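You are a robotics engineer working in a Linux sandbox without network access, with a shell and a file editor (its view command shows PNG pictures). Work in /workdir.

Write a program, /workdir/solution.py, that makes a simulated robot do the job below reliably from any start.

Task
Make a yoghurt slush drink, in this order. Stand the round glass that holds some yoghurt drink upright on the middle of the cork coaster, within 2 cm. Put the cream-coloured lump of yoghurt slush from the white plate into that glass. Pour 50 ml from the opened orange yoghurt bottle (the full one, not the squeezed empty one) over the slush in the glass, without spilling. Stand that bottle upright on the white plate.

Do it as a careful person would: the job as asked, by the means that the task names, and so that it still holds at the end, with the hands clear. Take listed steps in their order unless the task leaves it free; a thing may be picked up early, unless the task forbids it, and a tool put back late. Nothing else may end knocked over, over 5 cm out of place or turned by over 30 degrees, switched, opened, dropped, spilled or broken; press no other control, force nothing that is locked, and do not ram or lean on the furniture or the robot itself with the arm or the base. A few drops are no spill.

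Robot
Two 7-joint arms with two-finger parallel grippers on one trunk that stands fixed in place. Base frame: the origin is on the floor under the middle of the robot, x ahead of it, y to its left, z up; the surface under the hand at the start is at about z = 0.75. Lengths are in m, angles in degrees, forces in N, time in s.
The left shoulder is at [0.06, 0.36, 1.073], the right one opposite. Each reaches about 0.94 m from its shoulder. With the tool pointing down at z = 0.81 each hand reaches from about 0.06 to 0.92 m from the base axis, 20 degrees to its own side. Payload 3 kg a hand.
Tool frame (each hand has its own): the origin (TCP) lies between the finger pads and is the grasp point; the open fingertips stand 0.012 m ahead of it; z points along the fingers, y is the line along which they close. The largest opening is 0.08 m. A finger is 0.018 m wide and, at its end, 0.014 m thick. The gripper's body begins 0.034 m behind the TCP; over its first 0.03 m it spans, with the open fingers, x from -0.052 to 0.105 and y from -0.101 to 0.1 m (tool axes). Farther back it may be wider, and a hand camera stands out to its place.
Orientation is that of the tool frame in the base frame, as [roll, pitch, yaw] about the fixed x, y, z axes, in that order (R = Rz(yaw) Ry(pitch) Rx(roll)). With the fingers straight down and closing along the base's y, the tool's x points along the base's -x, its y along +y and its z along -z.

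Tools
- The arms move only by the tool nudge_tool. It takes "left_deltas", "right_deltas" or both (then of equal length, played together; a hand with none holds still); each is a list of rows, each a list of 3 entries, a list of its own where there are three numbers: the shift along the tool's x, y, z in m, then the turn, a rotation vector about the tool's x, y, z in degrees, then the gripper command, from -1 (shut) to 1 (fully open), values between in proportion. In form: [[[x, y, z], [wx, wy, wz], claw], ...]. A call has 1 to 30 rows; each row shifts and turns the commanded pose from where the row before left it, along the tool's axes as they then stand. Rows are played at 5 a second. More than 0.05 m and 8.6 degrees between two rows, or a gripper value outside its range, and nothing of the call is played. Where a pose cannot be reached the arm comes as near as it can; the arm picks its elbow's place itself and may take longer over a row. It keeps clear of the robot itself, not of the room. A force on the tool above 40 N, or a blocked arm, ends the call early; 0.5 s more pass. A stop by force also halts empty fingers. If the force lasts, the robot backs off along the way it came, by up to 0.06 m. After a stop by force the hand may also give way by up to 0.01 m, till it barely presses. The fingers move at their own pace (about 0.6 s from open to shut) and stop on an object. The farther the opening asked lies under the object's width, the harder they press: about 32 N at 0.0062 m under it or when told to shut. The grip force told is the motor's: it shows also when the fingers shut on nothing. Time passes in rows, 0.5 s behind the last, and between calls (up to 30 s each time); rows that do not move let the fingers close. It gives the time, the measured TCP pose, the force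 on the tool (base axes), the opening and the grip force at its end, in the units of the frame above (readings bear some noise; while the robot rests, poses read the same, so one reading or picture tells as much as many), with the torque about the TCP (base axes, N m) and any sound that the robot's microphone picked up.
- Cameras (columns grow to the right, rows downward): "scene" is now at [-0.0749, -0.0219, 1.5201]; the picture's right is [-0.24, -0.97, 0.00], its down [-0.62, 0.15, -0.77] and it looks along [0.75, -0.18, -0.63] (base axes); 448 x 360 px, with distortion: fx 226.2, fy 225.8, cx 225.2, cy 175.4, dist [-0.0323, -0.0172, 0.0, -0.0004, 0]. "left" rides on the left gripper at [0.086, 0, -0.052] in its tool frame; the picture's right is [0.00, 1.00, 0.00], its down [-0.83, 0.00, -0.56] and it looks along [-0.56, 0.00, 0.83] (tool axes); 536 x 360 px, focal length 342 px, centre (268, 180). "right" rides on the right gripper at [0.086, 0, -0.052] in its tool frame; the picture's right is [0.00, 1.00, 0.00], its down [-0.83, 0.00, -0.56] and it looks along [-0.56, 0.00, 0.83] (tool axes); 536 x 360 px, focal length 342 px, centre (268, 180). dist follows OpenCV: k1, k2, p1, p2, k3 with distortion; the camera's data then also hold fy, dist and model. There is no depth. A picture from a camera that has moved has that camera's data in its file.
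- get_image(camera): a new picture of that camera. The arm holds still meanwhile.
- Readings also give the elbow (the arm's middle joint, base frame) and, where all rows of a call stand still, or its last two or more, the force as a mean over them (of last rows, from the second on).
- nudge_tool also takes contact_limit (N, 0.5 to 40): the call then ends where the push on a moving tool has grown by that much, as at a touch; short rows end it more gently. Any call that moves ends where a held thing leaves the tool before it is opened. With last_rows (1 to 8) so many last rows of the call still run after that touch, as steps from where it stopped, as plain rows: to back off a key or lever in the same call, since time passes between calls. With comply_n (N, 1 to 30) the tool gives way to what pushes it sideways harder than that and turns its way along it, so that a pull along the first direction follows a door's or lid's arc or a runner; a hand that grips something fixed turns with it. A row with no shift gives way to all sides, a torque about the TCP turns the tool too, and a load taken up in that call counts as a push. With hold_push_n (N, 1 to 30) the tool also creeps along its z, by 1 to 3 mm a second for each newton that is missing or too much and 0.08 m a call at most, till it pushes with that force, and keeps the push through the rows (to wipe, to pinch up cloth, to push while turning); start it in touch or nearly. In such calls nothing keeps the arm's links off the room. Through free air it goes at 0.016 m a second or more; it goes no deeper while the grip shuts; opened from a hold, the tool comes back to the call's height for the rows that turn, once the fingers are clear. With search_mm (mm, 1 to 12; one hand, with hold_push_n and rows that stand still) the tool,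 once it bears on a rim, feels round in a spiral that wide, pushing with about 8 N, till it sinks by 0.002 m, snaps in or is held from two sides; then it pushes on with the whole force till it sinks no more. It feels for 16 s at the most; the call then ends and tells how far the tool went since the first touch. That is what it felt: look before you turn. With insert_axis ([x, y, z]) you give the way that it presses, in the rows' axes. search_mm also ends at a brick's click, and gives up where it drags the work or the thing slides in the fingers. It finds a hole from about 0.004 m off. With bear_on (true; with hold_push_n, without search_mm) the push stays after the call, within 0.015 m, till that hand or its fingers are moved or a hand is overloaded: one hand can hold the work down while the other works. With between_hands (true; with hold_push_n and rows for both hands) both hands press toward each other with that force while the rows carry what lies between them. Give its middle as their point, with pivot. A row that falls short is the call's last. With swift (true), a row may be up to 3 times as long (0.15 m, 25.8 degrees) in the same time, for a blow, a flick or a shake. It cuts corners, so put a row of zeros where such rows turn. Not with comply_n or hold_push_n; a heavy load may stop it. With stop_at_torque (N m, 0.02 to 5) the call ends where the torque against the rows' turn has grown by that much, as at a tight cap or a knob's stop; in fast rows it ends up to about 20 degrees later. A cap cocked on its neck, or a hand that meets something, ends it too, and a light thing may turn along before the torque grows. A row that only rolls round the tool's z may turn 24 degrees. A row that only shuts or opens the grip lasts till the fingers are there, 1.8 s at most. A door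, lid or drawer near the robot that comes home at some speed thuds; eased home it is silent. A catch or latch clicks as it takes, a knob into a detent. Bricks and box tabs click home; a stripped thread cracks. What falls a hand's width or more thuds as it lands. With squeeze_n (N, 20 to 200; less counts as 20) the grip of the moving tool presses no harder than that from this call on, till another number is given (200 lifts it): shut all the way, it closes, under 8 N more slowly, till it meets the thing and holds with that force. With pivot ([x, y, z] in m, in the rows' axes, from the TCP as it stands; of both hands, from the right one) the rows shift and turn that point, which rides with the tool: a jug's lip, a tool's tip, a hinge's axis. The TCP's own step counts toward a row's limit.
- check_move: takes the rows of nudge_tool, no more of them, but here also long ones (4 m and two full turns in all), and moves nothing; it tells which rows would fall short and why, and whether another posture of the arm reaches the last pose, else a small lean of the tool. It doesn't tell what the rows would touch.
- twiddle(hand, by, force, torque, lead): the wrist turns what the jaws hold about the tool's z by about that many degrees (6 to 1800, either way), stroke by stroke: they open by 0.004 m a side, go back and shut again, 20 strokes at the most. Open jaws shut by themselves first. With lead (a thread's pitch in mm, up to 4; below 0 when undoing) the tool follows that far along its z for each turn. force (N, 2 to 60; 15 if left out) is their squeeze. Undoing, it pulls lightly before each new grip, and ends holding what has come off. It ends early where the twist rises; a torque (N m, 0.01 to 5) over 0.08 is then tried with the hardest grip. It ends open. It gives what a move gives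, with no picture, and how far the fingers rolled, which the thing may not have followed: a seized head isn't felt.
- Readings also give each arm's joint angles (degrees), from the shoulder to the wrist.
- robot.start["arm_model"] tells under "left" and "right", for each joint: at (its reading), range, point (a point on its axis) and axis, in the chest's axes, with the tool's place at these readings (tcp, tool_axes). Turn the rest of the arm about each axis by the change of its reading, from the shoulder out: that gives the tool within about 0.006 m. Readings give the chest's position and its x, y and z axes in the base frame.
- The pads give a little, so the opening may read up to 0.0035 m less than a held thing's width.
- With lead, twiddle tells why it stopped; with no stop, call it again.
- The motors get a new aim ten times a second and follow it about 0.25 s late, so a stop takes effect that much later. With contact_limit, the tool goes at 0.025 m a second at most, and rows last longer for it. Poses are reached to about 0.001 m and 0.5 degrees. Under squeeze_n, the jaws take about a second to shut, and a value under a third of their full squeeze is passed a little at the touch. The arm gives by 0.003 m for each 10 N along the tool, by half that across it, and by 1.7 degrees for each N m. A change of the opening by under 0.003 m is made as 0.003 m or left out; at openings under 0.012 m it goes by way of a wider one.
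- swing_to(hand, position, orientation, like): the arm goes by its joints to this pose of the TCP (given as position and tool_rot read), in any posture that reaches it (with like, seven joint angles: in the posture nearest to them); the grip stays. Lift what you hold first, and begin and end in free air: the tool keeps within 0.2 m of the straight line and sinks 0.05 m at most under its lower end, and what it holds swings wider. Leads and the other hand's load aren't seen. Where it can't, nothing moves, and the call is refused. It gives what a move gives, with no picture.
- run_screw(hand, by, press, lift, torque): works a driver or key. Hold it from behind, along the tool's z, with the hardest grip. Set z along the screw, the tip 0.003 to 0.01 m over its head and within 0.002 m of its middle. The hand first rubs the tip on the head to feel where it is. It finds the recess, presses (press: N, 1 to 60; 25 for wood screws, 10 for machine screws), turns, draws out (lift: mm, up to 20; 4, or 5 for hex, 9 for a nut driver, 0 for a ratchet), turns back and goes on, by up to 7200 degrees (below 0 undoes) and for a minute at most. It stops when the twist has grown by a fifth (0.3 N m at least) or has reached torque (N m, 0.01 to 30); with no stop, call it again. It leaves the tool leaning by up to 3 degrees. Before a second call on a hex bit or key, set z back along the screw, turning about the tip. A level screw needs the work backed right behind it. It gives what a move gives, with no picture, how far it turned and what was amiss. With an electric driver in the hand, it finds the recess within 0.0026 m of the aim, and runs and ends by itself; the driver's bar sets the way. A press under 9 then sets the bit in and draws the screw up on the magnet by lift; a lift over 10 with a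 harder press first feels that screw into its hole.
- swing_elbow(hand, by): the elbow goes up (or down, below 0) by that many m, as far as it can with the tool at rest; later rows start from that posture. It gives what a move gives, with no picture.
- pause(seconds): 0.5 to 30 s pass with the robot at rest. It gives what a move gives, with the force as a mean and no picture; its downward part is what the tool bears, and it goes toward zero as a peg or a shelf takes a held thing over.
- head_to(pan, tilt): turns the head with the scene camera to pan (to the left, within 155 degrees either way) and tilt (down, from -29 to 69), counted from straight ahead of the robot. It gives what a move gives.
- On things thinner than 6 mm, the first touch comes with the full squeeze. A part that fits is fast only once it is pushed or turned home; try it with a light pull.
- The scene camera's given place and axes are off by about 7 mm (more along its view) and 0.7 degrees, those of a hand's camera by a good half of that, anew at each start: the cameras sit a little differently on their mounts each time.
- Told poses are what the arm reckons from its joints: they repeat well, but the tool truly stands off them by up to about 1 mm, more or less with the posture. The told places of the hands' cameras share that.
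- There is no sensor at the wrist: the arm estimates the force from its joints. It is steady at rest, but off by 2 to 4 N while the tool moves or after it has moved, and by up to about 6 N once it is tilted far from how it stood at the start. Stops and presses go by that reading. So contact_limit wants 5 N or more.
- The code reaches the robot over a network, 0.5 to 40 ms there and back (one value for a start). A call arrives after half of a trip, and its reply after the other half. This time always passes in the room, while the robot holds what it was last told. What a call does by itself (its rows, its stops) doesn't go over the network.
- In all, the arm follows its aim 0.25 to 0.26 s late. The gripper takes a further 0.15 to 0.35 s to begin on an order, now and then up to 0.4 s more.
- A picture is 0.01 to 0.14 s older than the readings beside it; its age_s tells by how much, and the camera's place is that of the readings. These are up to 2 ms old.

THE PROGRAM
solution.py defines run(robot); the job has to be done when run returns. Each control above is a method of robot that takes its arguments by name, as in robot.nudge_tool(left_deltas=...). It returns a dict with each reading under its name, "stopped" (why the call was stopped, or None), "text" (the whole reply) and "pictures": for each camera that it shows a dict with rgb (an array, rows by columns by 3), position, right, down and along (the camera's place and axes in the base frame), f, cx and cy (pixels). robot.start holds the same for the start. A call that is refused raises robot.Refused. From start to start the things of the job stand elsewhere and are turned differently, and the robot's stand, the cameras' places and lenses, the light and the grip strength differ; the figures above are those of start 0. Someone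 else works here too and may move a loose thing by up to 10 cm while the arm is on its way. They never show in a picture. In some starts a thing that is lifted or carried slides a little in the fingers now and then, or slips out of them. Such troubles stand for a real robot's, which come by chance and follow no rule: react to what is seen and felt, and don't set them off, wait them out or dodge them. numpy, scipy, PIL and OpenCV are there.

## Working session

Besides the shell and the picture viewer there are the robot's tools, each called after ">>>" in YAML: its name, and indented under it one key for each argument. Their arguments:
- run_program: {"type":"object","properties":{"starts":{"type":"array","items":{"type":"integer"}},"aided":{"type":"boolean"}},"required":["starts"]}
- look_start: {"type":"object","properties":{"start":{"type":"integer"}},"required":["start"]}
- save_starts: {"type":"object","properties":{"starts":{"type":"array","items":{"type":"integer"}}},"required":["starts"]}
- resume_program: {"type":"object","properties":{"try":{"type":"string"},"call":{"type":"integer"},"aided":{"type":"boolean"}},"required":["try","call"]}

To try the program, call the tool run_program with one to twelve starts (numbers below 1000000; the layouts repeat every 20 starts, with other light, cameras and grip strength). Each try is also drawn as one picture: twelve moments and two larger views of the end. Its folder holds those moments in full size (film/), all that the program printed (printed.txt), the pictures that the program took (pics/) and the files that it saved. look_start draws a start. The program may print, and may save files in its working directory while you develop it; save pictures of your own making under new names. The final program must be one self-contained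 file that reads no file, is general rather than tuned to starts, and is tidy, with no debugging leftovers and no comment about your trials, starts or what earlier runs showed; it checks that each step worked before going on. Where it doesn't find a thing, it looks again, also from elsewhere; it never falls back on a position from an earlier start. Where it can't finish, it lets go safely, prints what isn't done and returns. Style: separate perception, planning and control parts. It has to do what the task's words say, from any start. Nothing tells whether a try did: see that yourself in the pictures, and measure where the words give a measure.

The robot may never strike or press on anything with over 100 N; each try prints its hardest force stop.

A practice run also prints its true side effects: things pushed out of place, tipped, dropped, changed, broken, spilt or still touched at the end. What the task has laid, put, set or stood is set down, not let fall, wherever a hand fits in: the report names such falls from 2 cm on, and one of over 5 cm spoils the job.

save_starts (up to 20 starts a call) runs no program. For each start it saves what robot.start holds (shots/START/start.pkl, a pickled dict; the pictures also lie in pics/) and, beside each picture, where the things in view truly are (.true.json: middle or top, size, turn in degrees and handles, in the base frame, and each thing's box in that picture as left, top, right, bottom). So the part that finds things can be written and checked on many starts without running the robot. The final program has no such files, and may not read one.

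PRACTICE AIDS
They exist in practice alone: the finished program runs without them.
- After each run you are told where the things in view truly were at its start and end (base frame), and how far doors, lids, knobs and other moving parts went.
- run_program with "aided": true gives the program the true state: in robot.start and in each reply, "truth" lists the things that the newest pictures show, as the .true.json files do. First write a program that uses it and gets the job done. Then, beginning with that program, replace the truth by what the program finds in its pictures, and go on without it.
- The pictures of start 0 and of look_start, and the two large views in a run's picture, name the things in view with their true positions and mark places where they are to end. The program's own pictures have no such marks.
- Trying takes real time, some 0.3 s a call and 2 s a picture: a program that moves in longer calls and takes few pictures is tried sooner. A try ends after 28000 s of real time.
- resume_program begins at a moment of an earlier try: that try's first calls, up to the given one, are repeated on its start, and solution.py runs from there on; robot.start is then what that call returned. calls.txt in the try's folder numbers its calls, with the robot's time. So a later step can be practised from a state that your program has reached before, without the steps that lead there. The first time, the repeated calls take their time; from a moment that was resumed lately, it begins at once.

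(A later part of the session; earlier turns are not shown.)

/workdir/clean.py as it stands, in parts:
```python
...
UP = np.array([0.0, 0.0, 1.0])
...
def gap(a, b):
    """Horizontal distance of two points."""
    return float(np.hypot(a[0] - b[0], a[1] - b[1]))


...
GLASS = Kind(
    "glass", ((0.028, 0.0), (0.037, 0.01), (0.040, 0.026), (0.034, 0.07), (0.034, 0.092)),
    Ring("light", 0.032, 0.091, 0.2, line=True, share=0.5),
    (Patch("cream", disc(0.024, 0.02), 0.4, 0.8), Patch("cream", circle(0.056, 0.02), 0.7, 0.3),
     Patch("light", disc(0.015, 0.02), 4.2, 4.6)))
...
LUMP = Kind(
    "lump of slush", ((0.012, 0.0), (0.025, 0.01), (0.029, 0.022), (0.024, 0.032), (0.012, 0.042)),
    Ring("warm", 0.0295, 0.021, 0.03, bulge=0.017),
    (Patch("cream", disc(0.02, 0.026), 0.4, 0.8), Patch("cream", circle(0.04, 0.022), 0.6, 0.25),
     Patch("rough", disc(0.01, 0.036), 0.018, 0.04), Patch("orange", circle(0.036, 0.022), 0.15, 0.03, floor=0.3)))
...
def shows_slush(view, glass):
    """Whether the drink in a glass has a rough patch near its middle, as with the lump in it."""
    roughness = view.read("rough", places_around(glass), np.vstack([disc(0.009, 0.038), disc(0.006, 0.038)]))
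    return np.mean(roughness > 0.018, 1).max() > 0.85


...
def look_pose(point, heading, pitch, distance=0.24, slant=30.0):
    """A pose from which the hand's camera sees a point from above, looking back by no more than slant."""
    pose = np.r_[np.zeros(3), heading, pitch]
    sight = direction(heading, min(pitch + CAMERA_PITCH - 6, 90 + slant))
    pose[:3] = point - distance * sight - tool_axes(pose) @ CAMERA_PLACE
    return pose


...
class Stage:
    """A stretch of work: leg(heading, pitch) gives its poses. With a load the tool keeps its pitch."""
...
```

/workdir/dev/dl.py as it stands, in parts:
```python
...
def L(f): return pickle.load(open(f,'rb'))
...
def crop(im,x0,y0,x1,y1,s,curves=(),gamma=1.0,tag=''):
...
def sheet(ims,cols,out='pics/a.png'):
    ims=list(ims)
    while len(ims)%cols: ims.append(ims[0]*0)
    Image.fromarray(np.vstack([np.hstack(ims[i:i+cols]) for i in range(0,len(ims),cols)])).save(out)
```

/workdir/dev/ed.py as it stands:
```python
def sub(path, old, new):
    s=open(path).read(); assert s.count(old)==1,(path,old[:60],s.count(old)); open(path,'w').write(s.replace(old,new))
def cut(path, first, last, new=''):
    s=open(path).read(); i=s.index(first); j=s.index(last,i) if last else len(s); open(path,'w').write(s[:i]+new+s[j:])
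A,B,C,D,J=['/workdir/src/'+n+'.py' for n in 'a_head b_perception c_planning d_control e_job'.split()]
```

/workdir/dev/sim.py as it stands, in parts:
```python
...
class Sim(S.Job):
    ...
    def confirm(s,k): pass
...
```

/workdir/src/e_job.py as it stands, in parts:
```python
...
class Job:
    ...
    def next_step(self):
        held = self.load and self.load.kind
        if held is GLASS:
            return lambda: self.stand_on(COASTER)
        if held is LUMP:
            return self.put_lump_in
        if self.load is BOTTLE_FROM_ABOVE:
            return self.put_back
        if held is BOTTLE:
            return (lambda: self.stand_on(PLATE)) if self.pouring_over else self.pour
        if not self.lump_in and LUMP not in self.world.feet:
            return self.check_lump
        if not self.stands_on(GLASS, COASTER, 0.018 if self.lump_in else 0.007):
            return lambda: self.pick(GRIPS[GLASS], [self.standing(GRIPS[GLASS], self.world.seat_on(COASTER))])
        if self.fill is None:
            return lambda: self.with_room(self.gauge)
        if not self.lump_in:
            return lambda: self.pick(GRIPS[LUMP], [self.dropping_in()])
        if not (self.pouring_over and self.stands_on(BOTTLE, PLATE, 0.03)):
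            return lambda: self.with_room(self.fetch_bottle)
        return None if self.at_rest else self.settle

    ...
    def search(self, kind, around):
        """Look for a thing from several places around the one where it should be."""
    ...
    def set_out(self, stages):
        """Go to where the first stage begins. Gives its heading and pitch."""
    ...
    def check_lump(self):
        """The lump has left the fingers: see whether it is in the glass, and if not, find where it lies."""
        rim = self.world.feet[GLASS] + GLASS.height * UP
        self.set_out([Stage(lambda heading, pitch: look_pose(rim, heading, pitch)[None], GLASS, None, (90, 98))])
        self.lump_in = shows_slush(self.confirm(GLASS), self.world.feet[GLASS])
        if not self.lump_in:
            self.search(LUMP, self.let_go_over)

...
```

View /workdir/pics/a.png

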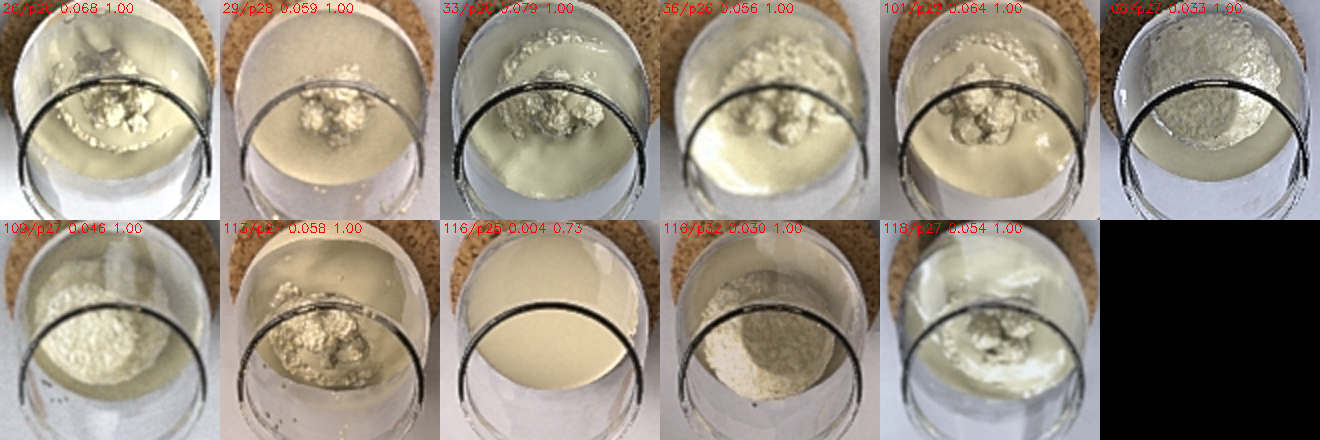

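```bash
cd /workdir && python - <<'EOF'
import sys; sys.path.insert(0,'dev')
from ed import *
sub(B,"np.mean(roughness > 0.018, 1).max() > 0.85","np.mean(roughness > 0.014, 1).max() > 0.85")
cut(J,'''        rim = self.world.feet[GLASS] + GLASS.height * UP
        self.set_out''','''        if not self.lump_in:
            self.search(LUMP''','''        rim = self.world.feet[GLASS] + GLASS.height * UP
        if gap(self.let_go_over, rim) < GLASS.radius + LUMP.radius:
            self.set_out([Stage(lambda heading, pitch: look_pose(rim, heading, pitch)[None], GLASS, None, (90, 98))])
            self.lump_in = shows_slush(self.confirm(GLASS), self.world.feet[GLASS])
''')
EOF
grep "spot lump" runs/031_start101/log.txt; grep -h "spot" runs/031_*/log.txt | sed 's/(\|,/ /g' | awk '{k=$3; for(i=4;i<=NF;i++) if ($i ~ /^0\.0(12|15)$/){print k,$i,$(i+1); break}}' | sort | awk '{k=$1" "$2; a[k]=a[k]" "$3} END{for(k in a) print k":"substr(a[k],1,80)}' | sort; python - <<'EOF'
import sys; sys.path.insert(0,'dev')
from dl import *
sheet([crop(L(f'runs/031_start101/p{n}.pkl')['pic']['rgb'],0,0,536,360,1,tag=f'p{n}') for n in (23,24,25,26)],2)
EOF
```

```text
  p23 spot lump of slush 0.015 (1.0, array([ 0.488, -0.181,  0.756]), '')
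  p24 spot lump of slush 0.012 (0.95, array([ 0.493, -0.176,  0.756]), '')
  p25 spot lump of slush 0.015 (1.0, array([ 0.488, -0.181,  0.756]), '')
  p26 spot lump of slush 0.012 (0.96, array([ 0.489, -0.182,  0.756]), '')
coaster 0.012: 1.0 1.0 1.0 1.0 1.0 1.0
coaster 0.015: 0.44 0.62 0.97 1.0 1.0 1.0 1.0 1.0 1.0 1.0 1.0 1.0
glass 0.012: 0.63 0.68 0.89 0.95 0.98 1.0 1.0 1.0 1.0 1.0 1.0 1.0 1.0 1.0 1.0 1.0 1.0 1.0
glass 0.015: 0.79 0.98 0.98 0.98 0.99 0.99 0.99 0.99 1.0 1.0 1.0 1.0 1.0 1.0 1.0 1.0 1.0 1.0
lump 0.012: 0.92 0.93 0.94 0.94 0.94 0.95 0.96 0.97
lump 0.015: 1.0 1.0 1.0 1.0 1.0 1.0 1.0 1.0
opened 0.012: 0.78 0.78 0.78 0.78 0.78 0.78
opened 0.015: 0.4 0.76 0.79 0.88 0.94 0.96 0.96 0.99 1.0 1.0 1.0
plate 0.012: 1.0 1.0 1.0 1.0 1.0
plate 0.015: 1.0 1.0 1.0 1.0 1.0 1.0 1.0 1.0 1.0
```

View /workdir/pics/a.png

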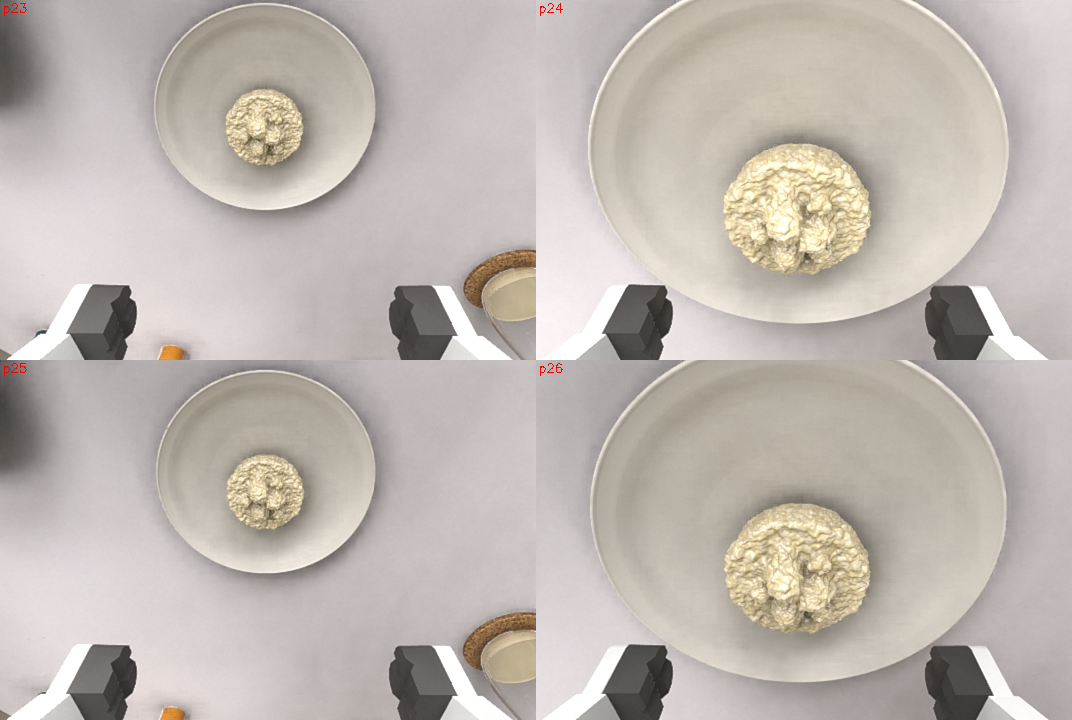

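```bash
cd /workdir; grep "TOP\|FAIL" /tmp/s3.txt | tail -30; ps aux | grep sim.py | head; wc -l src/*.py; cat src/a_head.py
```

```text
agent     6153  0.0  0.0   4320  2628 ?        S    03:11   0:00 grep sim.py
  185 src/a_head.py
  344 src/b_perception.py
  334 src/c_planning.py
  135 src/d_control.py
  462 src/e_job.py
   52 src/z_dev.py
 1512 total
"""Make a yoghurt slush drink with a two-armed robot.

The glass goes onto the coaster, the slush into the glass, 50 ml of yoghurt drink
over the slush and the bottle onto the plate. The file has five parts: the things,
perception, planning, control and the job itself.

Lengths are in metres and angles in degrees. A pose is [x, y, z, heading, pitch]: the
fingers point along the heading, pitched below the horizontal, with the hand camera on
their upper side (pitch 90 is straight down). The fingers always close horizontally.
"""
import itertools
from dataclasses import dataclass

import cv2
import numpy as np
from scipy import ndimage, optimize
from scipy.spatial import cKDTree
from scipy.spatial.transform import Rotation

TABLE = 0.75
PORTION_ML = 50.0
HANDS = ("left", "right")
UP = np.array([0.0, 0.0, 1.0])
OPEN = 0.08
FINGERTIP = 0.012
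CAMERA_PLACE = np.array([0.086, 0.0, -0.052])
CAMERA_PITCH = 34.2


class Failure(Exception):
    """A step cannot be finished."""


class NoWay(Failure):
    """There is no clear way to a thing."""


def ramp(value, zero, one):
    """Map the range from zero to one onto 0..1, clipped."""
    return np.clip((value - zero) / (one - zero), 0.0, 1.0)


def circle(radius, height, count=24):
    angles = np.linspace(0, 2 * np.pi, count, endpoint=False)
    return np.c_[radius * np.cos(angles), radius * np.sin(angles), np.full(count, height)]


def disc(radius, height):
    return np.vstack([circle(radius, height, 10), circle(radius / 2, height, 5)])


def direction(heading, pitch=0.0):
    """Unit vector along a heading, pitched below the horizontal."""
    heading, pitch = np.broadcast_arrays(np.radians(heading), np.radians(pitch))
    return np.stack([np.cos(pitch) * np.cos(heading), np.cos(pitch) * np.sin(heading), -np.sin(pitch)], -1)


def tool_axes(poses):
    """Rotation matrices of the tool at one or many poses."""
    heading, pitch = poses[..., 3], poses[..., 4]
    x, z = direction(heading, pitch - 90), direction(heading, pitch)
    return np.stack([x, np.cross(z, x), z], -1)


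def read_tool(reading, hand):
    """Measured place and axes of a tool."""
    axes = Rotation.from_euler("xyz", reading[hand + "_tool_rot"], degrees=True).as_matrix()
    return np.array(reading[hand + "_position"]), axes


def gap(a, b):
    """Horizontal distance of two points."""
    return float(np.hypot(a[0] - b[0], a[1] - b[1]))


# ======================================================================================
# The things
# ======================================================================================

@dataclass(frozen=True, eq=False)
class Patch:
    """Points of a thing over which a picture's field has a telling mean."""
    field: str
    points: np.ndarray
    bad: float
    good: float
    floor: float = 0.0


@dataclass(frozen=True, eq=False)
class Ring:
    """A level circle across which a field falls outward by some contrast, or shows a dark line."""
    field: str
    radius: float
    height: float
    contrast: float
    line: bool = False
    share: float = 0.9
    bulge: float = 0.0

    def outline(self, foot, eye):
        """The curve as seen from eye: a bulging ring is the outline of a flattened ball."""
        centre = foot + self.height * UP
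        normal = (eye - centre) * [self.bulge, self.bulge, self.radius]
        turn = Rotation.from_rotvec(np.cross(UP, normal) / np.linalg.norm(normal))
        return centre + turn.apply(circle(1.0, 0.0, 90)) * [self.radius, self.radius, self.bulge]


@dataclass(frozen=True, eq=False)
class Kind:
    """What a round thing looks like. Heights count from its foot."""
    name: str
    profile: tuple
    edge: Ring
    patches: tuple
    seat: float = 0.0

    @property
    def radius(self):
        return max(radius for radius, _ in self.profile)

    @property
    def height(self):
        return self.profile[-1][1]

    def hull(self, foot, margin=0.002):
        """Points around the thing, standing at foot."""
        return foot + np.vstack([circle(radius + margin, z + side * margin)
                                 for radius, z in self.profile for side in (-1, 1)])


GLASS = Kind(
    "glass", ((0.028, 0.0), (0.037, 0.01), (0.040, 0.026), (0.034, 0.07), (0.034, 0.092)),
    Ring("light", 0.032, 0.091, 0.2, line=True, share=0.5),
    (Patch("cream", disc(0.024, 0.02), 0.4, 0.8), Patch("cream", circle(0.056, 0.02), 0.7, 0.3),
     Patch("light", disc(0.015, 0.02), 4.2, 4.6)))
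COASTER = Kind(
    "coaster", ((0.05, 0.0), (0.05, 0.006)),
    Ring("warm", 0.05, 0.005, 0.08),
    (Patch("cork", circle(0.045, 0.006), 0.3, 0.7), Patch("cork", circle(0.06, 0.003), 0.6, 0.25),
     Patch("cork", disc(0.034, 0.006), 0.5, 0.9)), seat=0.006)
PLATE = Kind(
    "plate", ((0.05, 0.0), (0.085, 0.02)),
    Ring("pale", 0.085, 0.02, 0.15),
    (Patch("white", circle(0.072, 0.016), 0.4, 0.8),), seat=0.006)
LUMP = Kind(
    "lump of slush", ((0.012, 0.0), (0.025, 0.01), (0.029, 0.022), (0.024, 0.032), (0.012, 0.042)),
    Ring("warm", 0.0295, 0.021, 0.03, bulge=0.017),
    (Patch("cream", disc(0.02, 0.026), 0.4, 0.8), Patch("cream", circle(0.04, 0.022), 0.6, 0.25),
     Patch("rough", disc(0.01, 0.036), 0.018, 0.04), Patch("orange", circle(0.036, 0.022), 0.15, 0.03, floor=0.3)))
BOTTLE = Kind(
    "opened bottle", ((0.018, 0.0), (0.023, 0.03), (0.0235, 0.097)),
    Ring("shaded cream", 0.0215, 0.097, 0.35),
    (Patch("cream", disc(0.015, 0.097), 0.4, 0.8), Patch("cream", circle(0.029, 0.097), 0.7, 0.35),
     Patch("rough", disc(0.009, 0.097), 0.04, 0.02, floor=0.3),
     Patch("orange", np.vstack([circle(0.021, z, 12) for z in (0.03, 0.05, 0.07)]), 0.0, 0.1, floor=0.7)))
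KINDS = (GLASS, COASTER, PLATE, LUMP, BOTTLE)

BOTTLE_LIP = 0.0217
BOTTLE_BORE = ((0.0155, 0.002), (0.017, 0.012), (0.0203, 0.028), (0.019, 0.045), (0.0204, 0.061), (0.0204, 0.097))


def bore_at(depth):
    """The bottle's inner radius at a depth under its lip."""
    radii, heights = np.array(BOTTLE_BORE).T
    return np.interp(BOTTLE.height - depth, heights, radii)


@dataclass(frozen=True, eq=False)
class Grip:
    """How a thing is held: the height of the grip, its width and force, and the tool's pitches, best first."""
    kind: Kind
    height: float
    width: float
    force: float
    pitches: tuple


GRIPS = {grip.kind: grip for grip in (
    Grip(GLASS, 0.078, 0.070, 28, (95, 103, 110, 85, 75)),
    Grip(LUMP, 0.026, 0.0575, 20, (90, 98)),
    Grip(BOTTLE, 0.078, 0.043, 20, (38, 30, 46)))}
BOTTLE_FROM_ABOVE = Grip(BOTTLE, 0.078, 0.043, 20, (90, 100, 80, 70))
```

```bash
cd /workdir; cat src/b_perception.py
```

```text
# ======================================================================================
# Perception
# ======================================================================================

class Pinhole:
    """The geometry of a picture: the camera's place, its right, down and along axes, and its lens."""

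    def __init__(self, position, axes, picture):
        self.position, self.axes = position, axes
        self.focal = picture["f"]
        self.centre = np.array([picture["cx"], picture["cy"]]) - 0.5
        self.shape = picture["rgb"].shape[:2]

    def project(self, points):
        local = (points - self.position) @ self.axes
        return self.centre + self.focal * local[..., :2] / np.maximum(local[..., 2:], 1e-3)

    def on_level(self, pixels, z):
        """Where the rays through pixels meet the height z."""
        rays = np.c_[(pixels - self.centre) / self.focal, np.ones(len(pixels))] @ self.axes.T
        return self.position + rays * ((z - self.position[2]) / np.minimum(rays[:, 2], -1e-3))[:, None]

    def homography(self, z):
        """The map from [x, y, 1] at the height z to the picture."""
        lens = np.array([[self.focal, 0, self.centre[0]], [0, self.focal, self.centre[1]], [0, 0, 1]])
        return lens @ self.axes.T @ np.c_[np.eye(3)[:, :2], z * UP - self.position]

    def pixel_size(self, point):
        return np.linalg.norm(point - self.position) / self.focal


def told_axes(picture):
    return np.array([picture["right"], picture["down"], picture["along"]]).T


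def sample(image, pixels):
    """Interpolated values at pixels; NaN outside of the picture."""
    return ndimage.map_coordinates(image, [pixels[..., 1], pixels[..., 0]], order=1, cval=np.nan)


class HandCamera:
    """A hand's camera, with its colour cast and its true place on the mount."""

    def __init__(self, start, hand):
        picture = start["pictures"][hand]
        place, axes = read_tool(start, hand)
        self.told = Pinhole(axes.T @ (picture["position"] - place), axes.T @ told_axes(picture), picture)
        self.mount = self.told
        self.gains = np.ones(3)

    def calibrate(self, pictures):
        """Balance the colours on the table top and align the camera with the open fingers."""
        pixels = np.vstack([picture["rgb"][::4, ::4].reshape(-1, 3) for picture in pictures])
        logs = np.log(pixels[(pixels.max(1) < 250) & (pixels.min(1) > 60)].astype(float))
        self.gains = np.exp(np.median(logs - logs.mean(1, keepdims=True), 0))
        light = np.log(np.mean([picture["rgb"].mean(2) for picture in pictures], 0) + 10)
        points, brighter = self._finger_edges()

        def mount(error):
            roll = Rotation.from_rotvec([0, 0, error[3] / 100]).as_matrix()
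            return Pinhole(self.told.position + error[:3] / 1000, self.told.axes @ roll, pictures[0])

        def misfit(error, step):
            camera = mount(error)
            rise = sample(light, camera.project(points + step * brighter))
            rise -= sample(light, camera.project(points - step * brighter))
            return -np.nansum(np.tanh(rise / 0.6))

        shifts = itertools.product(*[np.arange(-12.0, 13.0, 2.0)] * 3, [0.0])
        error = min(map(np.array, shifts), key=lambda shift: misfit(shift, 0.0015))
        for step in (0.001, 0.0004):
            simplex = error + 1000 * step * np.vstack([np.zeros(4), np.eye(4)])
            error = optimize.minimize(misfit, error, (step,), "Nelder-Mead", options={"initial_simplex": simplex}).x
        self.mount = mount(error)

    @staticmethod
    def _finger_edges():
        """Points on the edges of the dark pads and white backs of the fingers, and their brighter sides."""
        pad, back, tip = OPEN / 2 + 0.0095, OPEN / 2 + 0.0145, 0.0106
        edges = [(pad, z, 1, 0) for z in np.linspace(-0.003, 0.009, 14)]
        edges += [(back, z, -1, 0) for z in np.linspace(-0.003, 0.008, 6)]
        edges += [(y, tip, 0, 1) for y in np.linspace(OPEN / 2 + 0.001, pad - 0.0015, 12)]
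        edges += [(y, tip, 0, -1) for y in np.linspace(pad + 0.001, back - 0.0015, 5)]
        both = np.array([(0.009, side * y, z, 0, side * dy, dz) for side in (-1, 1) for y, z, dy, dz in edges])
        return both[:, :3], both[:, 3:]

    def view(self, picture, opening=OPEN, blockers=()):
        """Make a view of a picture, leaving out the fingers (unless no opening is given) and other bodies."""
        axes = told_axes(picture) @ self.told.axes.T
        place = picture["position"] - axes @ self.told.position
        camera = Pinhole(place + axes @ self.mount.position, axes @ self.mount.axes, picture)
        bodies = list(blockers)
        if opening is not None:
            corners = itertools.product((-0.013, 0.011), (-0.002, 0.018), (-0.03, 0.014))
            finger = np.array([(x, opening / 2 + y + (y > 0) * (z < 0) * 0.025, z) for x, y, z in corners])
            bodies += [place + finger * [1, side, 1] @ axes.T for side in (-1, 1)]
        hidden = np.zeros(camera.shape, np.uint8)
        for body in bodies:
            cv2.fillConvexPoly(hidden, cv2.convexHull(camera.project(body).clip(-9e3, 9e3).astype(np.int32)), 1)
        return View(camera.position, camera.axes, picture, self.gains, hidden > 0)


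class View(Pinhole):
    """A picture, split into fields that tell colours and texture. Hidden pixels are NaN."""

    def __init__(self, position, axes, picture, gains, hidden):
        super().__init__(position, axes, picture)
        self.hidden = hidden
        self.grey = picture["rgb"].astype(np.float32).mean(2)
        image = cv2.GaussianBlur(picture["rgb"].astype(np.float32), (0, 0), 0.8)
        clipped = ramp(image.min(2, keepdims=True), 235, 252)
        image = (image / (gains + clipped * (1 - gains)) + 3).astype(np.float32)
        light = np.log(image.mean(2) + 10)
        warm, hue = self._tint(image)
        broad_warm, broad_hue = self._tint(cv2.GaussianBlur(image, (0, 0), 1.5))
        brown = ramp(broad_hue, 0.24, 0.33) * ramp(broad_hue, 0.72, 0.62)
        fields = {
            "light": light,
            "warm": warm,
            "pale": light + 6 * np.clip(warm, -0.02, 0.03),
            "shaded cream": 6 * np.clip(warm, 0, 0.1) - light,
            "white": ramp(abs(warm), 0.06, 0.04) * ramp(light, 4.1, 4.5),
            "cream": ramp(warm, 0.03, 0.05) * ramp(warm, 0.16, 0.13) * ramp(hue, -0.4, -0.1) * ramp(hue, 0.45, 0.33),
            "cork": ramp(broad_warm, 0.1, 0.14) * ramp(broad_warm, 0.33, 0.28) * brown,
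            "orange": ramp(warm, 0.15, 0.22) * brown,
            "rough": cv2.blur(abs(light - cv2.GaussianBlur(light, (0, 0), 2.0)), (5, 5)),
        }
        self.fields = {name: np.where(hidden, np.nan, field).astype(np.float32) for name, field in fields.items()}

    @staticmethod
    def _tint(image):
        """How far each pixel leans from blue to red, and whether toward yellow (0) or red (1)."""
        red, green, blue = np.moveaxis(image, 2, 0)
        return (red - blue) / image.sum(2), (red - green) / np.maximum(red - blue, 1.0)

    def read(self, field, feet, points):
        """Nearest values of a field at the points of a thing, for many places of its foot."""
        bases, offsets = (feet - self.position) @ self.axes, points @ self.axes
        local = bases.astype(np.float32)[:, None] + offsets.astype(np.float32)
        pixels = np.rint(self.centre + self.focal * local[..., :2] / np.maximum(local[..., 2:], 1e-3)).astype(int)
        inside = np.all((pixels >= 0) & (pixels < self.shape[::-1]), -1)
        pixels[~inside] = 0
        return np.where(inside, self.fields[field][pixels[..., 1], pixels[..., 0]], np.nan)


def seen_mean(values):
    """Row means over the values in view; NaN where none is."""
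    seen = np.isfinite(values).sum(1)
    return np.where(seen > 0, np.nansum(values, 1) / np.maximum(seen, 1), np.nan)


def match_patch(view, patch, feet):
    quality = ramp(seen_mean(view.read(patch.field, feet, patch.points)), patch.bad, patch.good)
    return patch.floor + (1 - patch.floor) * np.nan_to_num(quality, nan=0.9)


def match_ring(view, ring, feet, cover):
    """How well a ring shows for many places of the foot, if the part cover of it has to be in view."""
    step = max(0.003, 2.5 * view.pixel_size(np.median(feet, 0)))

    def values(offset):
        return view.read(ring.field, feet, circle(ring.radius + offset, ring.height, 40))

    if ring.line:
        response = np.minimum(values(-step), values(step)) - np.minimum(values(-step / 4), values(step / 4))
    else:
        response = values(-step) - values(step)
    shown = np.nan_to_num(seen_mean(np.clip(response / ring.contrast, -0.3, 1)))
    return shown / ring.share * ramp(np.isfinite(response).mean(1), cover - 0.2, cover)


def trace_edge(view, ring, points, reach):
    """Look across a round curve for its edge: the pixels found, the curve's normals and the edge's strength."""
    pixels = view.project(points)
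    tangents = np.gradient(pixels, axis=0)
    normals = tangents[:, ::-1] * [1, -1] / np.linalg.norm(tangents, axis=1, keepdims=True)
    normals *= np.sign(np.sum((pixels - pixels.mean(0)) * normals))
    half = int(round(4 * (max(2.0, 0.002 / view.pixel_size(points.mean(0))) if ring.line else 1.5)))
    offsets = np.arange(-int(4 * reach) - half, int(4 * reach) + half + 1) / 4
    across = sample(view.fields[ring.field], pixels[:, None] + offsets[:, None] * normals[:, None])
    inner, middle, outer = across[:, :-2 * half], across[:, half:-half], across[:, 2 * half:]
    response = (inner + outer) / 2 - middle - abs(inner - outer) / 4 if ring.line else inner - outer
    seen = np.isfinite(response).all(1)
    response = np.nan_to_num(response)
    best = response.argmax(1)
    strength = np.where(seen, ramp(response.max(1), 0.25 * ring.contrast, ring.contrast), 0)
    return pixels + offsets[half:-half][best, None] * normals, normals, strength


def fit_curve(view, ring, curve, guess, reaches=(5, 3, 2)):
    """Fit the parameters of curve(parameters) to a ring's edge. Gives them and the share of the curve that fits."""
    for reach in reaches:
        found, normals, strength = trace_edge(view, ring, curve(guess), reach)

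        def misses(parameters):
            return np.sum((view.project(curve(parameters)) - found) * normals, 1)

        guess = optimize.least_squares(lambda p: np.r_[misses(p) * strength, 30 * (p - guess)], guess,
                                       loss="cauchy", f_scale=0.7, x_scale=0.001).x
    return guess, float(np.mean(strength * (abs(misses(guess)) < 1.5)))


@dataclass(frozen=True)
class Sighting:
    foot: np.ndarray
    score: float


def find(view, kind, z, near=None, within=np.inf, cover=0.9):
    """The best match of a thing with its foot at the height z, or None."""
    rows, columns = np.mgrid[-40:view.shape[0] + 40:2, -40:view.shape[1] + 40:2]
    feet = view.on_level(np.c_[columns.ravel(), rows.ravel()], z + kind.edge.height) - kind.edge.height * UP
    feet = feet[np.linalg.norm(feet - view.position, axis=1) < 0.85]
    if near is not None:
        feet = feet[np.linalg.norm((feet - near)[:, :2], axis=1) < within]
    rim = view.read(kind.edge.field, feet, circle(kind.edge.radius, kind.edge.height, 8))
    feet = feet[np.isfinite(rim).mean(1) > cover - 0.3]
    scores = np.ones(len(feet))
    for patch in kind.patches:
        scores = scores * match_patch(view, patch, feet)
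        feet, scores = feet[scores > 0.25], scores[scores > 0.25]
    if not len(feet):
        return None
    scores = scores * match_ring(view, kind.edge, feet, cover)
    foot = feet[scores.argmax()]
    outline = kind.edge.outline(foot, view.position) - foot
    reach = max(4.0, 0.004 / view.pixel_size(foot + kind.edge.height * UP))
    place, _ = fit_curve(view, kind.edge, lambda xy: outline + np.r_[xy, z], foot[:2], (reach, reach, 3))
    return Sighting(np.r_[place, z], min(1.0, float(scores.max())))


def agree(sightings):
    """The place on which the sightings of several views agree best, or None."""
    sightings = [sighting for sighting in sightings if sighting and sighting.score > 0.3]
    groups = [[other for other in sightings if gap(other.foot, one.foot) < 0.015] for one in sightings]
    groups = [group for group in groups if len(group) > 1 and max(sighting.score for sighting in group) > 0.5]
    if not groups:
        return None
    best = max(groups, key=lambda group: sum(sighting.score ** 4 for sighting in group))
    return np.average([sighting.foot for sighting in best], 0, [sighting.score for sighting in best])


def stereo_points(view, others):
    """Points on the edges and marks of whatever stands on the table, by a sweep over heights."""
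    def detail(one):
        light = np.log(one.grey + 15)
        return np.where(one.hidden, 0, cv2.GaussianBlur(light, (0, 0), 0.8) - cv2.GaussianBlur(light, (0, 0), 2.5))

    def local(image):
        return cv2.blur(image, (7, 7))

    own, details = detail(view), [detail(other) for other in others]
    energy = local(own * own)
    grain = 4 * np.percentile(energy[~view.hidden], 30) + 1.2e-4
    best, heights = np.zeros_like(own), np.zeros_like(own)
    drop = view.position[2] - TABLE
    baseline = max(np.linalg.norm(other.position - view.position) for other in others)
    for z in view.position[2] - 1 / np.arange(1 / (drop + 0.03), 1 / (drop - 0.33), 0.7 / (view.focal * baseline)):
        score = np.ones_like(own)
        for other, image in zip(others, details):
            warp = other.homography(z) @ np.linalg.inv(view.homography(z))
            moved = cv2.warpPerspective(image, warp, own.shape[::-1], flags=cv2.INTER_LINEAR | cv2.WARP_INVERSE_MAP)
            score = np.minimum(score, 2 * local(own * moved) / (energy + local(moved * moved) + grain))
        heights[score > best] = z
        best = np.maximum(best, score)
    rows, columns = np.nonzero((best > 0.72) & (own * own > 0.5 * energy))
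    points = view.on_level(np.c_[columns, rows], heights[rows, columns])
    return points[cKDTree(points).query_ball_point(points, 0.008, return_length=True) >= 12]


def places_around(point):
    offsets = np.arange(-0.007, 0.0071, 0.0005)
    return point + np.array(list(itertools.product(offsets, offsets, [0.0])))


def shows_slush(view, glass):
    """Whether the drink in a glass has a rough patch near its middle, as with the lump in it."""
    roughness = view.read("rough", places_around(glass), np.vstack([disc(0.009, 0.038), disc(0.006, 0.038)]))
    return np.mean(roughness > 0.014, 1).max() > 0.85


def shows_sloshing(first, second, glass):
    """Whether two views from one place differ more over the drink in a glass than around it."""
    change = cv2.GaussianBlur(first.fields["light"] - second.fields["light"], (0, 0), 1.0)

    def spread(radii, height):
        return np.nanstd(sample(change, first.project(glass + np.vstack([circle(r, height, 60) for r in radii]))))

    return spread(np.arange(0.005, 0.03, 0.003), 0.05) > 0.03 + spread(np.arange(0.06, 0.08, 0.003), 0.02)


def fall_across(view, field, centres, arc):
    """How much a field falls outward across a level arc, for many places of its centre."""
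    step = 2 * view.pixel_size(centres[0]) * arc / np.linalg.norm(arc, axis=1, keepdims=True)
    return view.read(field, centres, arc - step) - view.read(field, centres, arc + step)


def match_drink(view, centres, arc, contrast=0.02):
    """How well the drink ends at an arc, for many places of its centre."""
    return np.nan_to_num(seen_mean(np.tanh(fall_across(view, "warm", centres, arc) / contrast)))


def gauge_bottle(view, mouth):
    """How deep under the lip the drink stands, or None. Seen aslant, it shows from the near lip to the far wall."""
    away = np.degrees(np.arctan2(*(mouth - view.position)[1::-1]))
    mouths, depths = places_around(mouth), np.arange(0.0025, 0.035, 0.0002)
    lips = match_drink(view, mouths, -BOTTLE_LIP * direction(away + np.linspace(-65, 65, 60)), 0.04)
    levels = mouths[lips.argmax()] - depths[:, None] * UP
    shores = match_drink(view, levels, bore_at(0.0) * direction(away + np.linspace(-40, 40, 60)))
    return depths[shores.argmax()] if min(lips.max(), shores.max()) > 0.55 else None


def shore_in_sight(view, mouth, depth):
    """The part of the drink's edge, at a depth under the lip, that shows through the bottle's mouth."""
    shore, eye = circle(bore_at(depth), 0.0, 90), view.position - mouth
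    in_mouth = eye + (shore - depth * UP - eye) * eye[2] / (eye[2] + depth)
    return shore[np.linalg.norm(in_mouth, axis=1) < BOTTLE_LIP - 0.0005]


def find_mouth(view, mouth, depth):
    """Where the mouth of the held bottle is, which may have slid down, or None. The drink's depth is known."""
    lip, matches = circle(BOTTLE_LIP, 0.0, 90), []
    for slide in np.arange(-0.004, 0.04, 0.001):
        mouths, shore = places_around(mouth - slide * UP), shore_in_sight(view, mouth - slide * UP, depth)
        edge = np.hypot(fall_across(view, "warm", mouths, lip) / 0.04, fall_across(view, "light", mouths, lip) / 0.3)
        scores = (np.nan_to_num(seen_mean(np.tanh(edge))) + match_drink(view, mouths - depth * UP, shore)) / 2
        matches.append((scores.max(), mouths[scores.argmax()]))
    score, mouth = max(matches, key=lambda match: match[0])
    return mouth if score > 0.55 else None


def find_level(view, mouth):
    """How deep under the lip of the held bottle the drink stands, or None: it is an even, dark and warm disc."""
    depths, scores = np.arange(0.003, 0.085, 0.001), []
    for depth in depths:
        centres, shore = places_around(mouth - depth * UP), shore_in_sight(view, mouth, depth)
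        edge = fall_across(view, "warm", centres, shore) / 0.03 - fall_across(view, "light", centres, shore) / 0.2
        score = seen_mean(np.tanh(edge))
        for field, contrast in (("warm", 0.05), ("light", 0.4)):
            unevenness = abs(view.read(field, centres, 0.88 * shore) - view.read(field, centres, 0.6 * shore))
            score -= seen_mean(np.tanh(unevenness / contrast))
        scores.append(np.nan_to_num(score).max())
    return depths[np.argmax(scores)] if max(scores) > 0.33 else None
```

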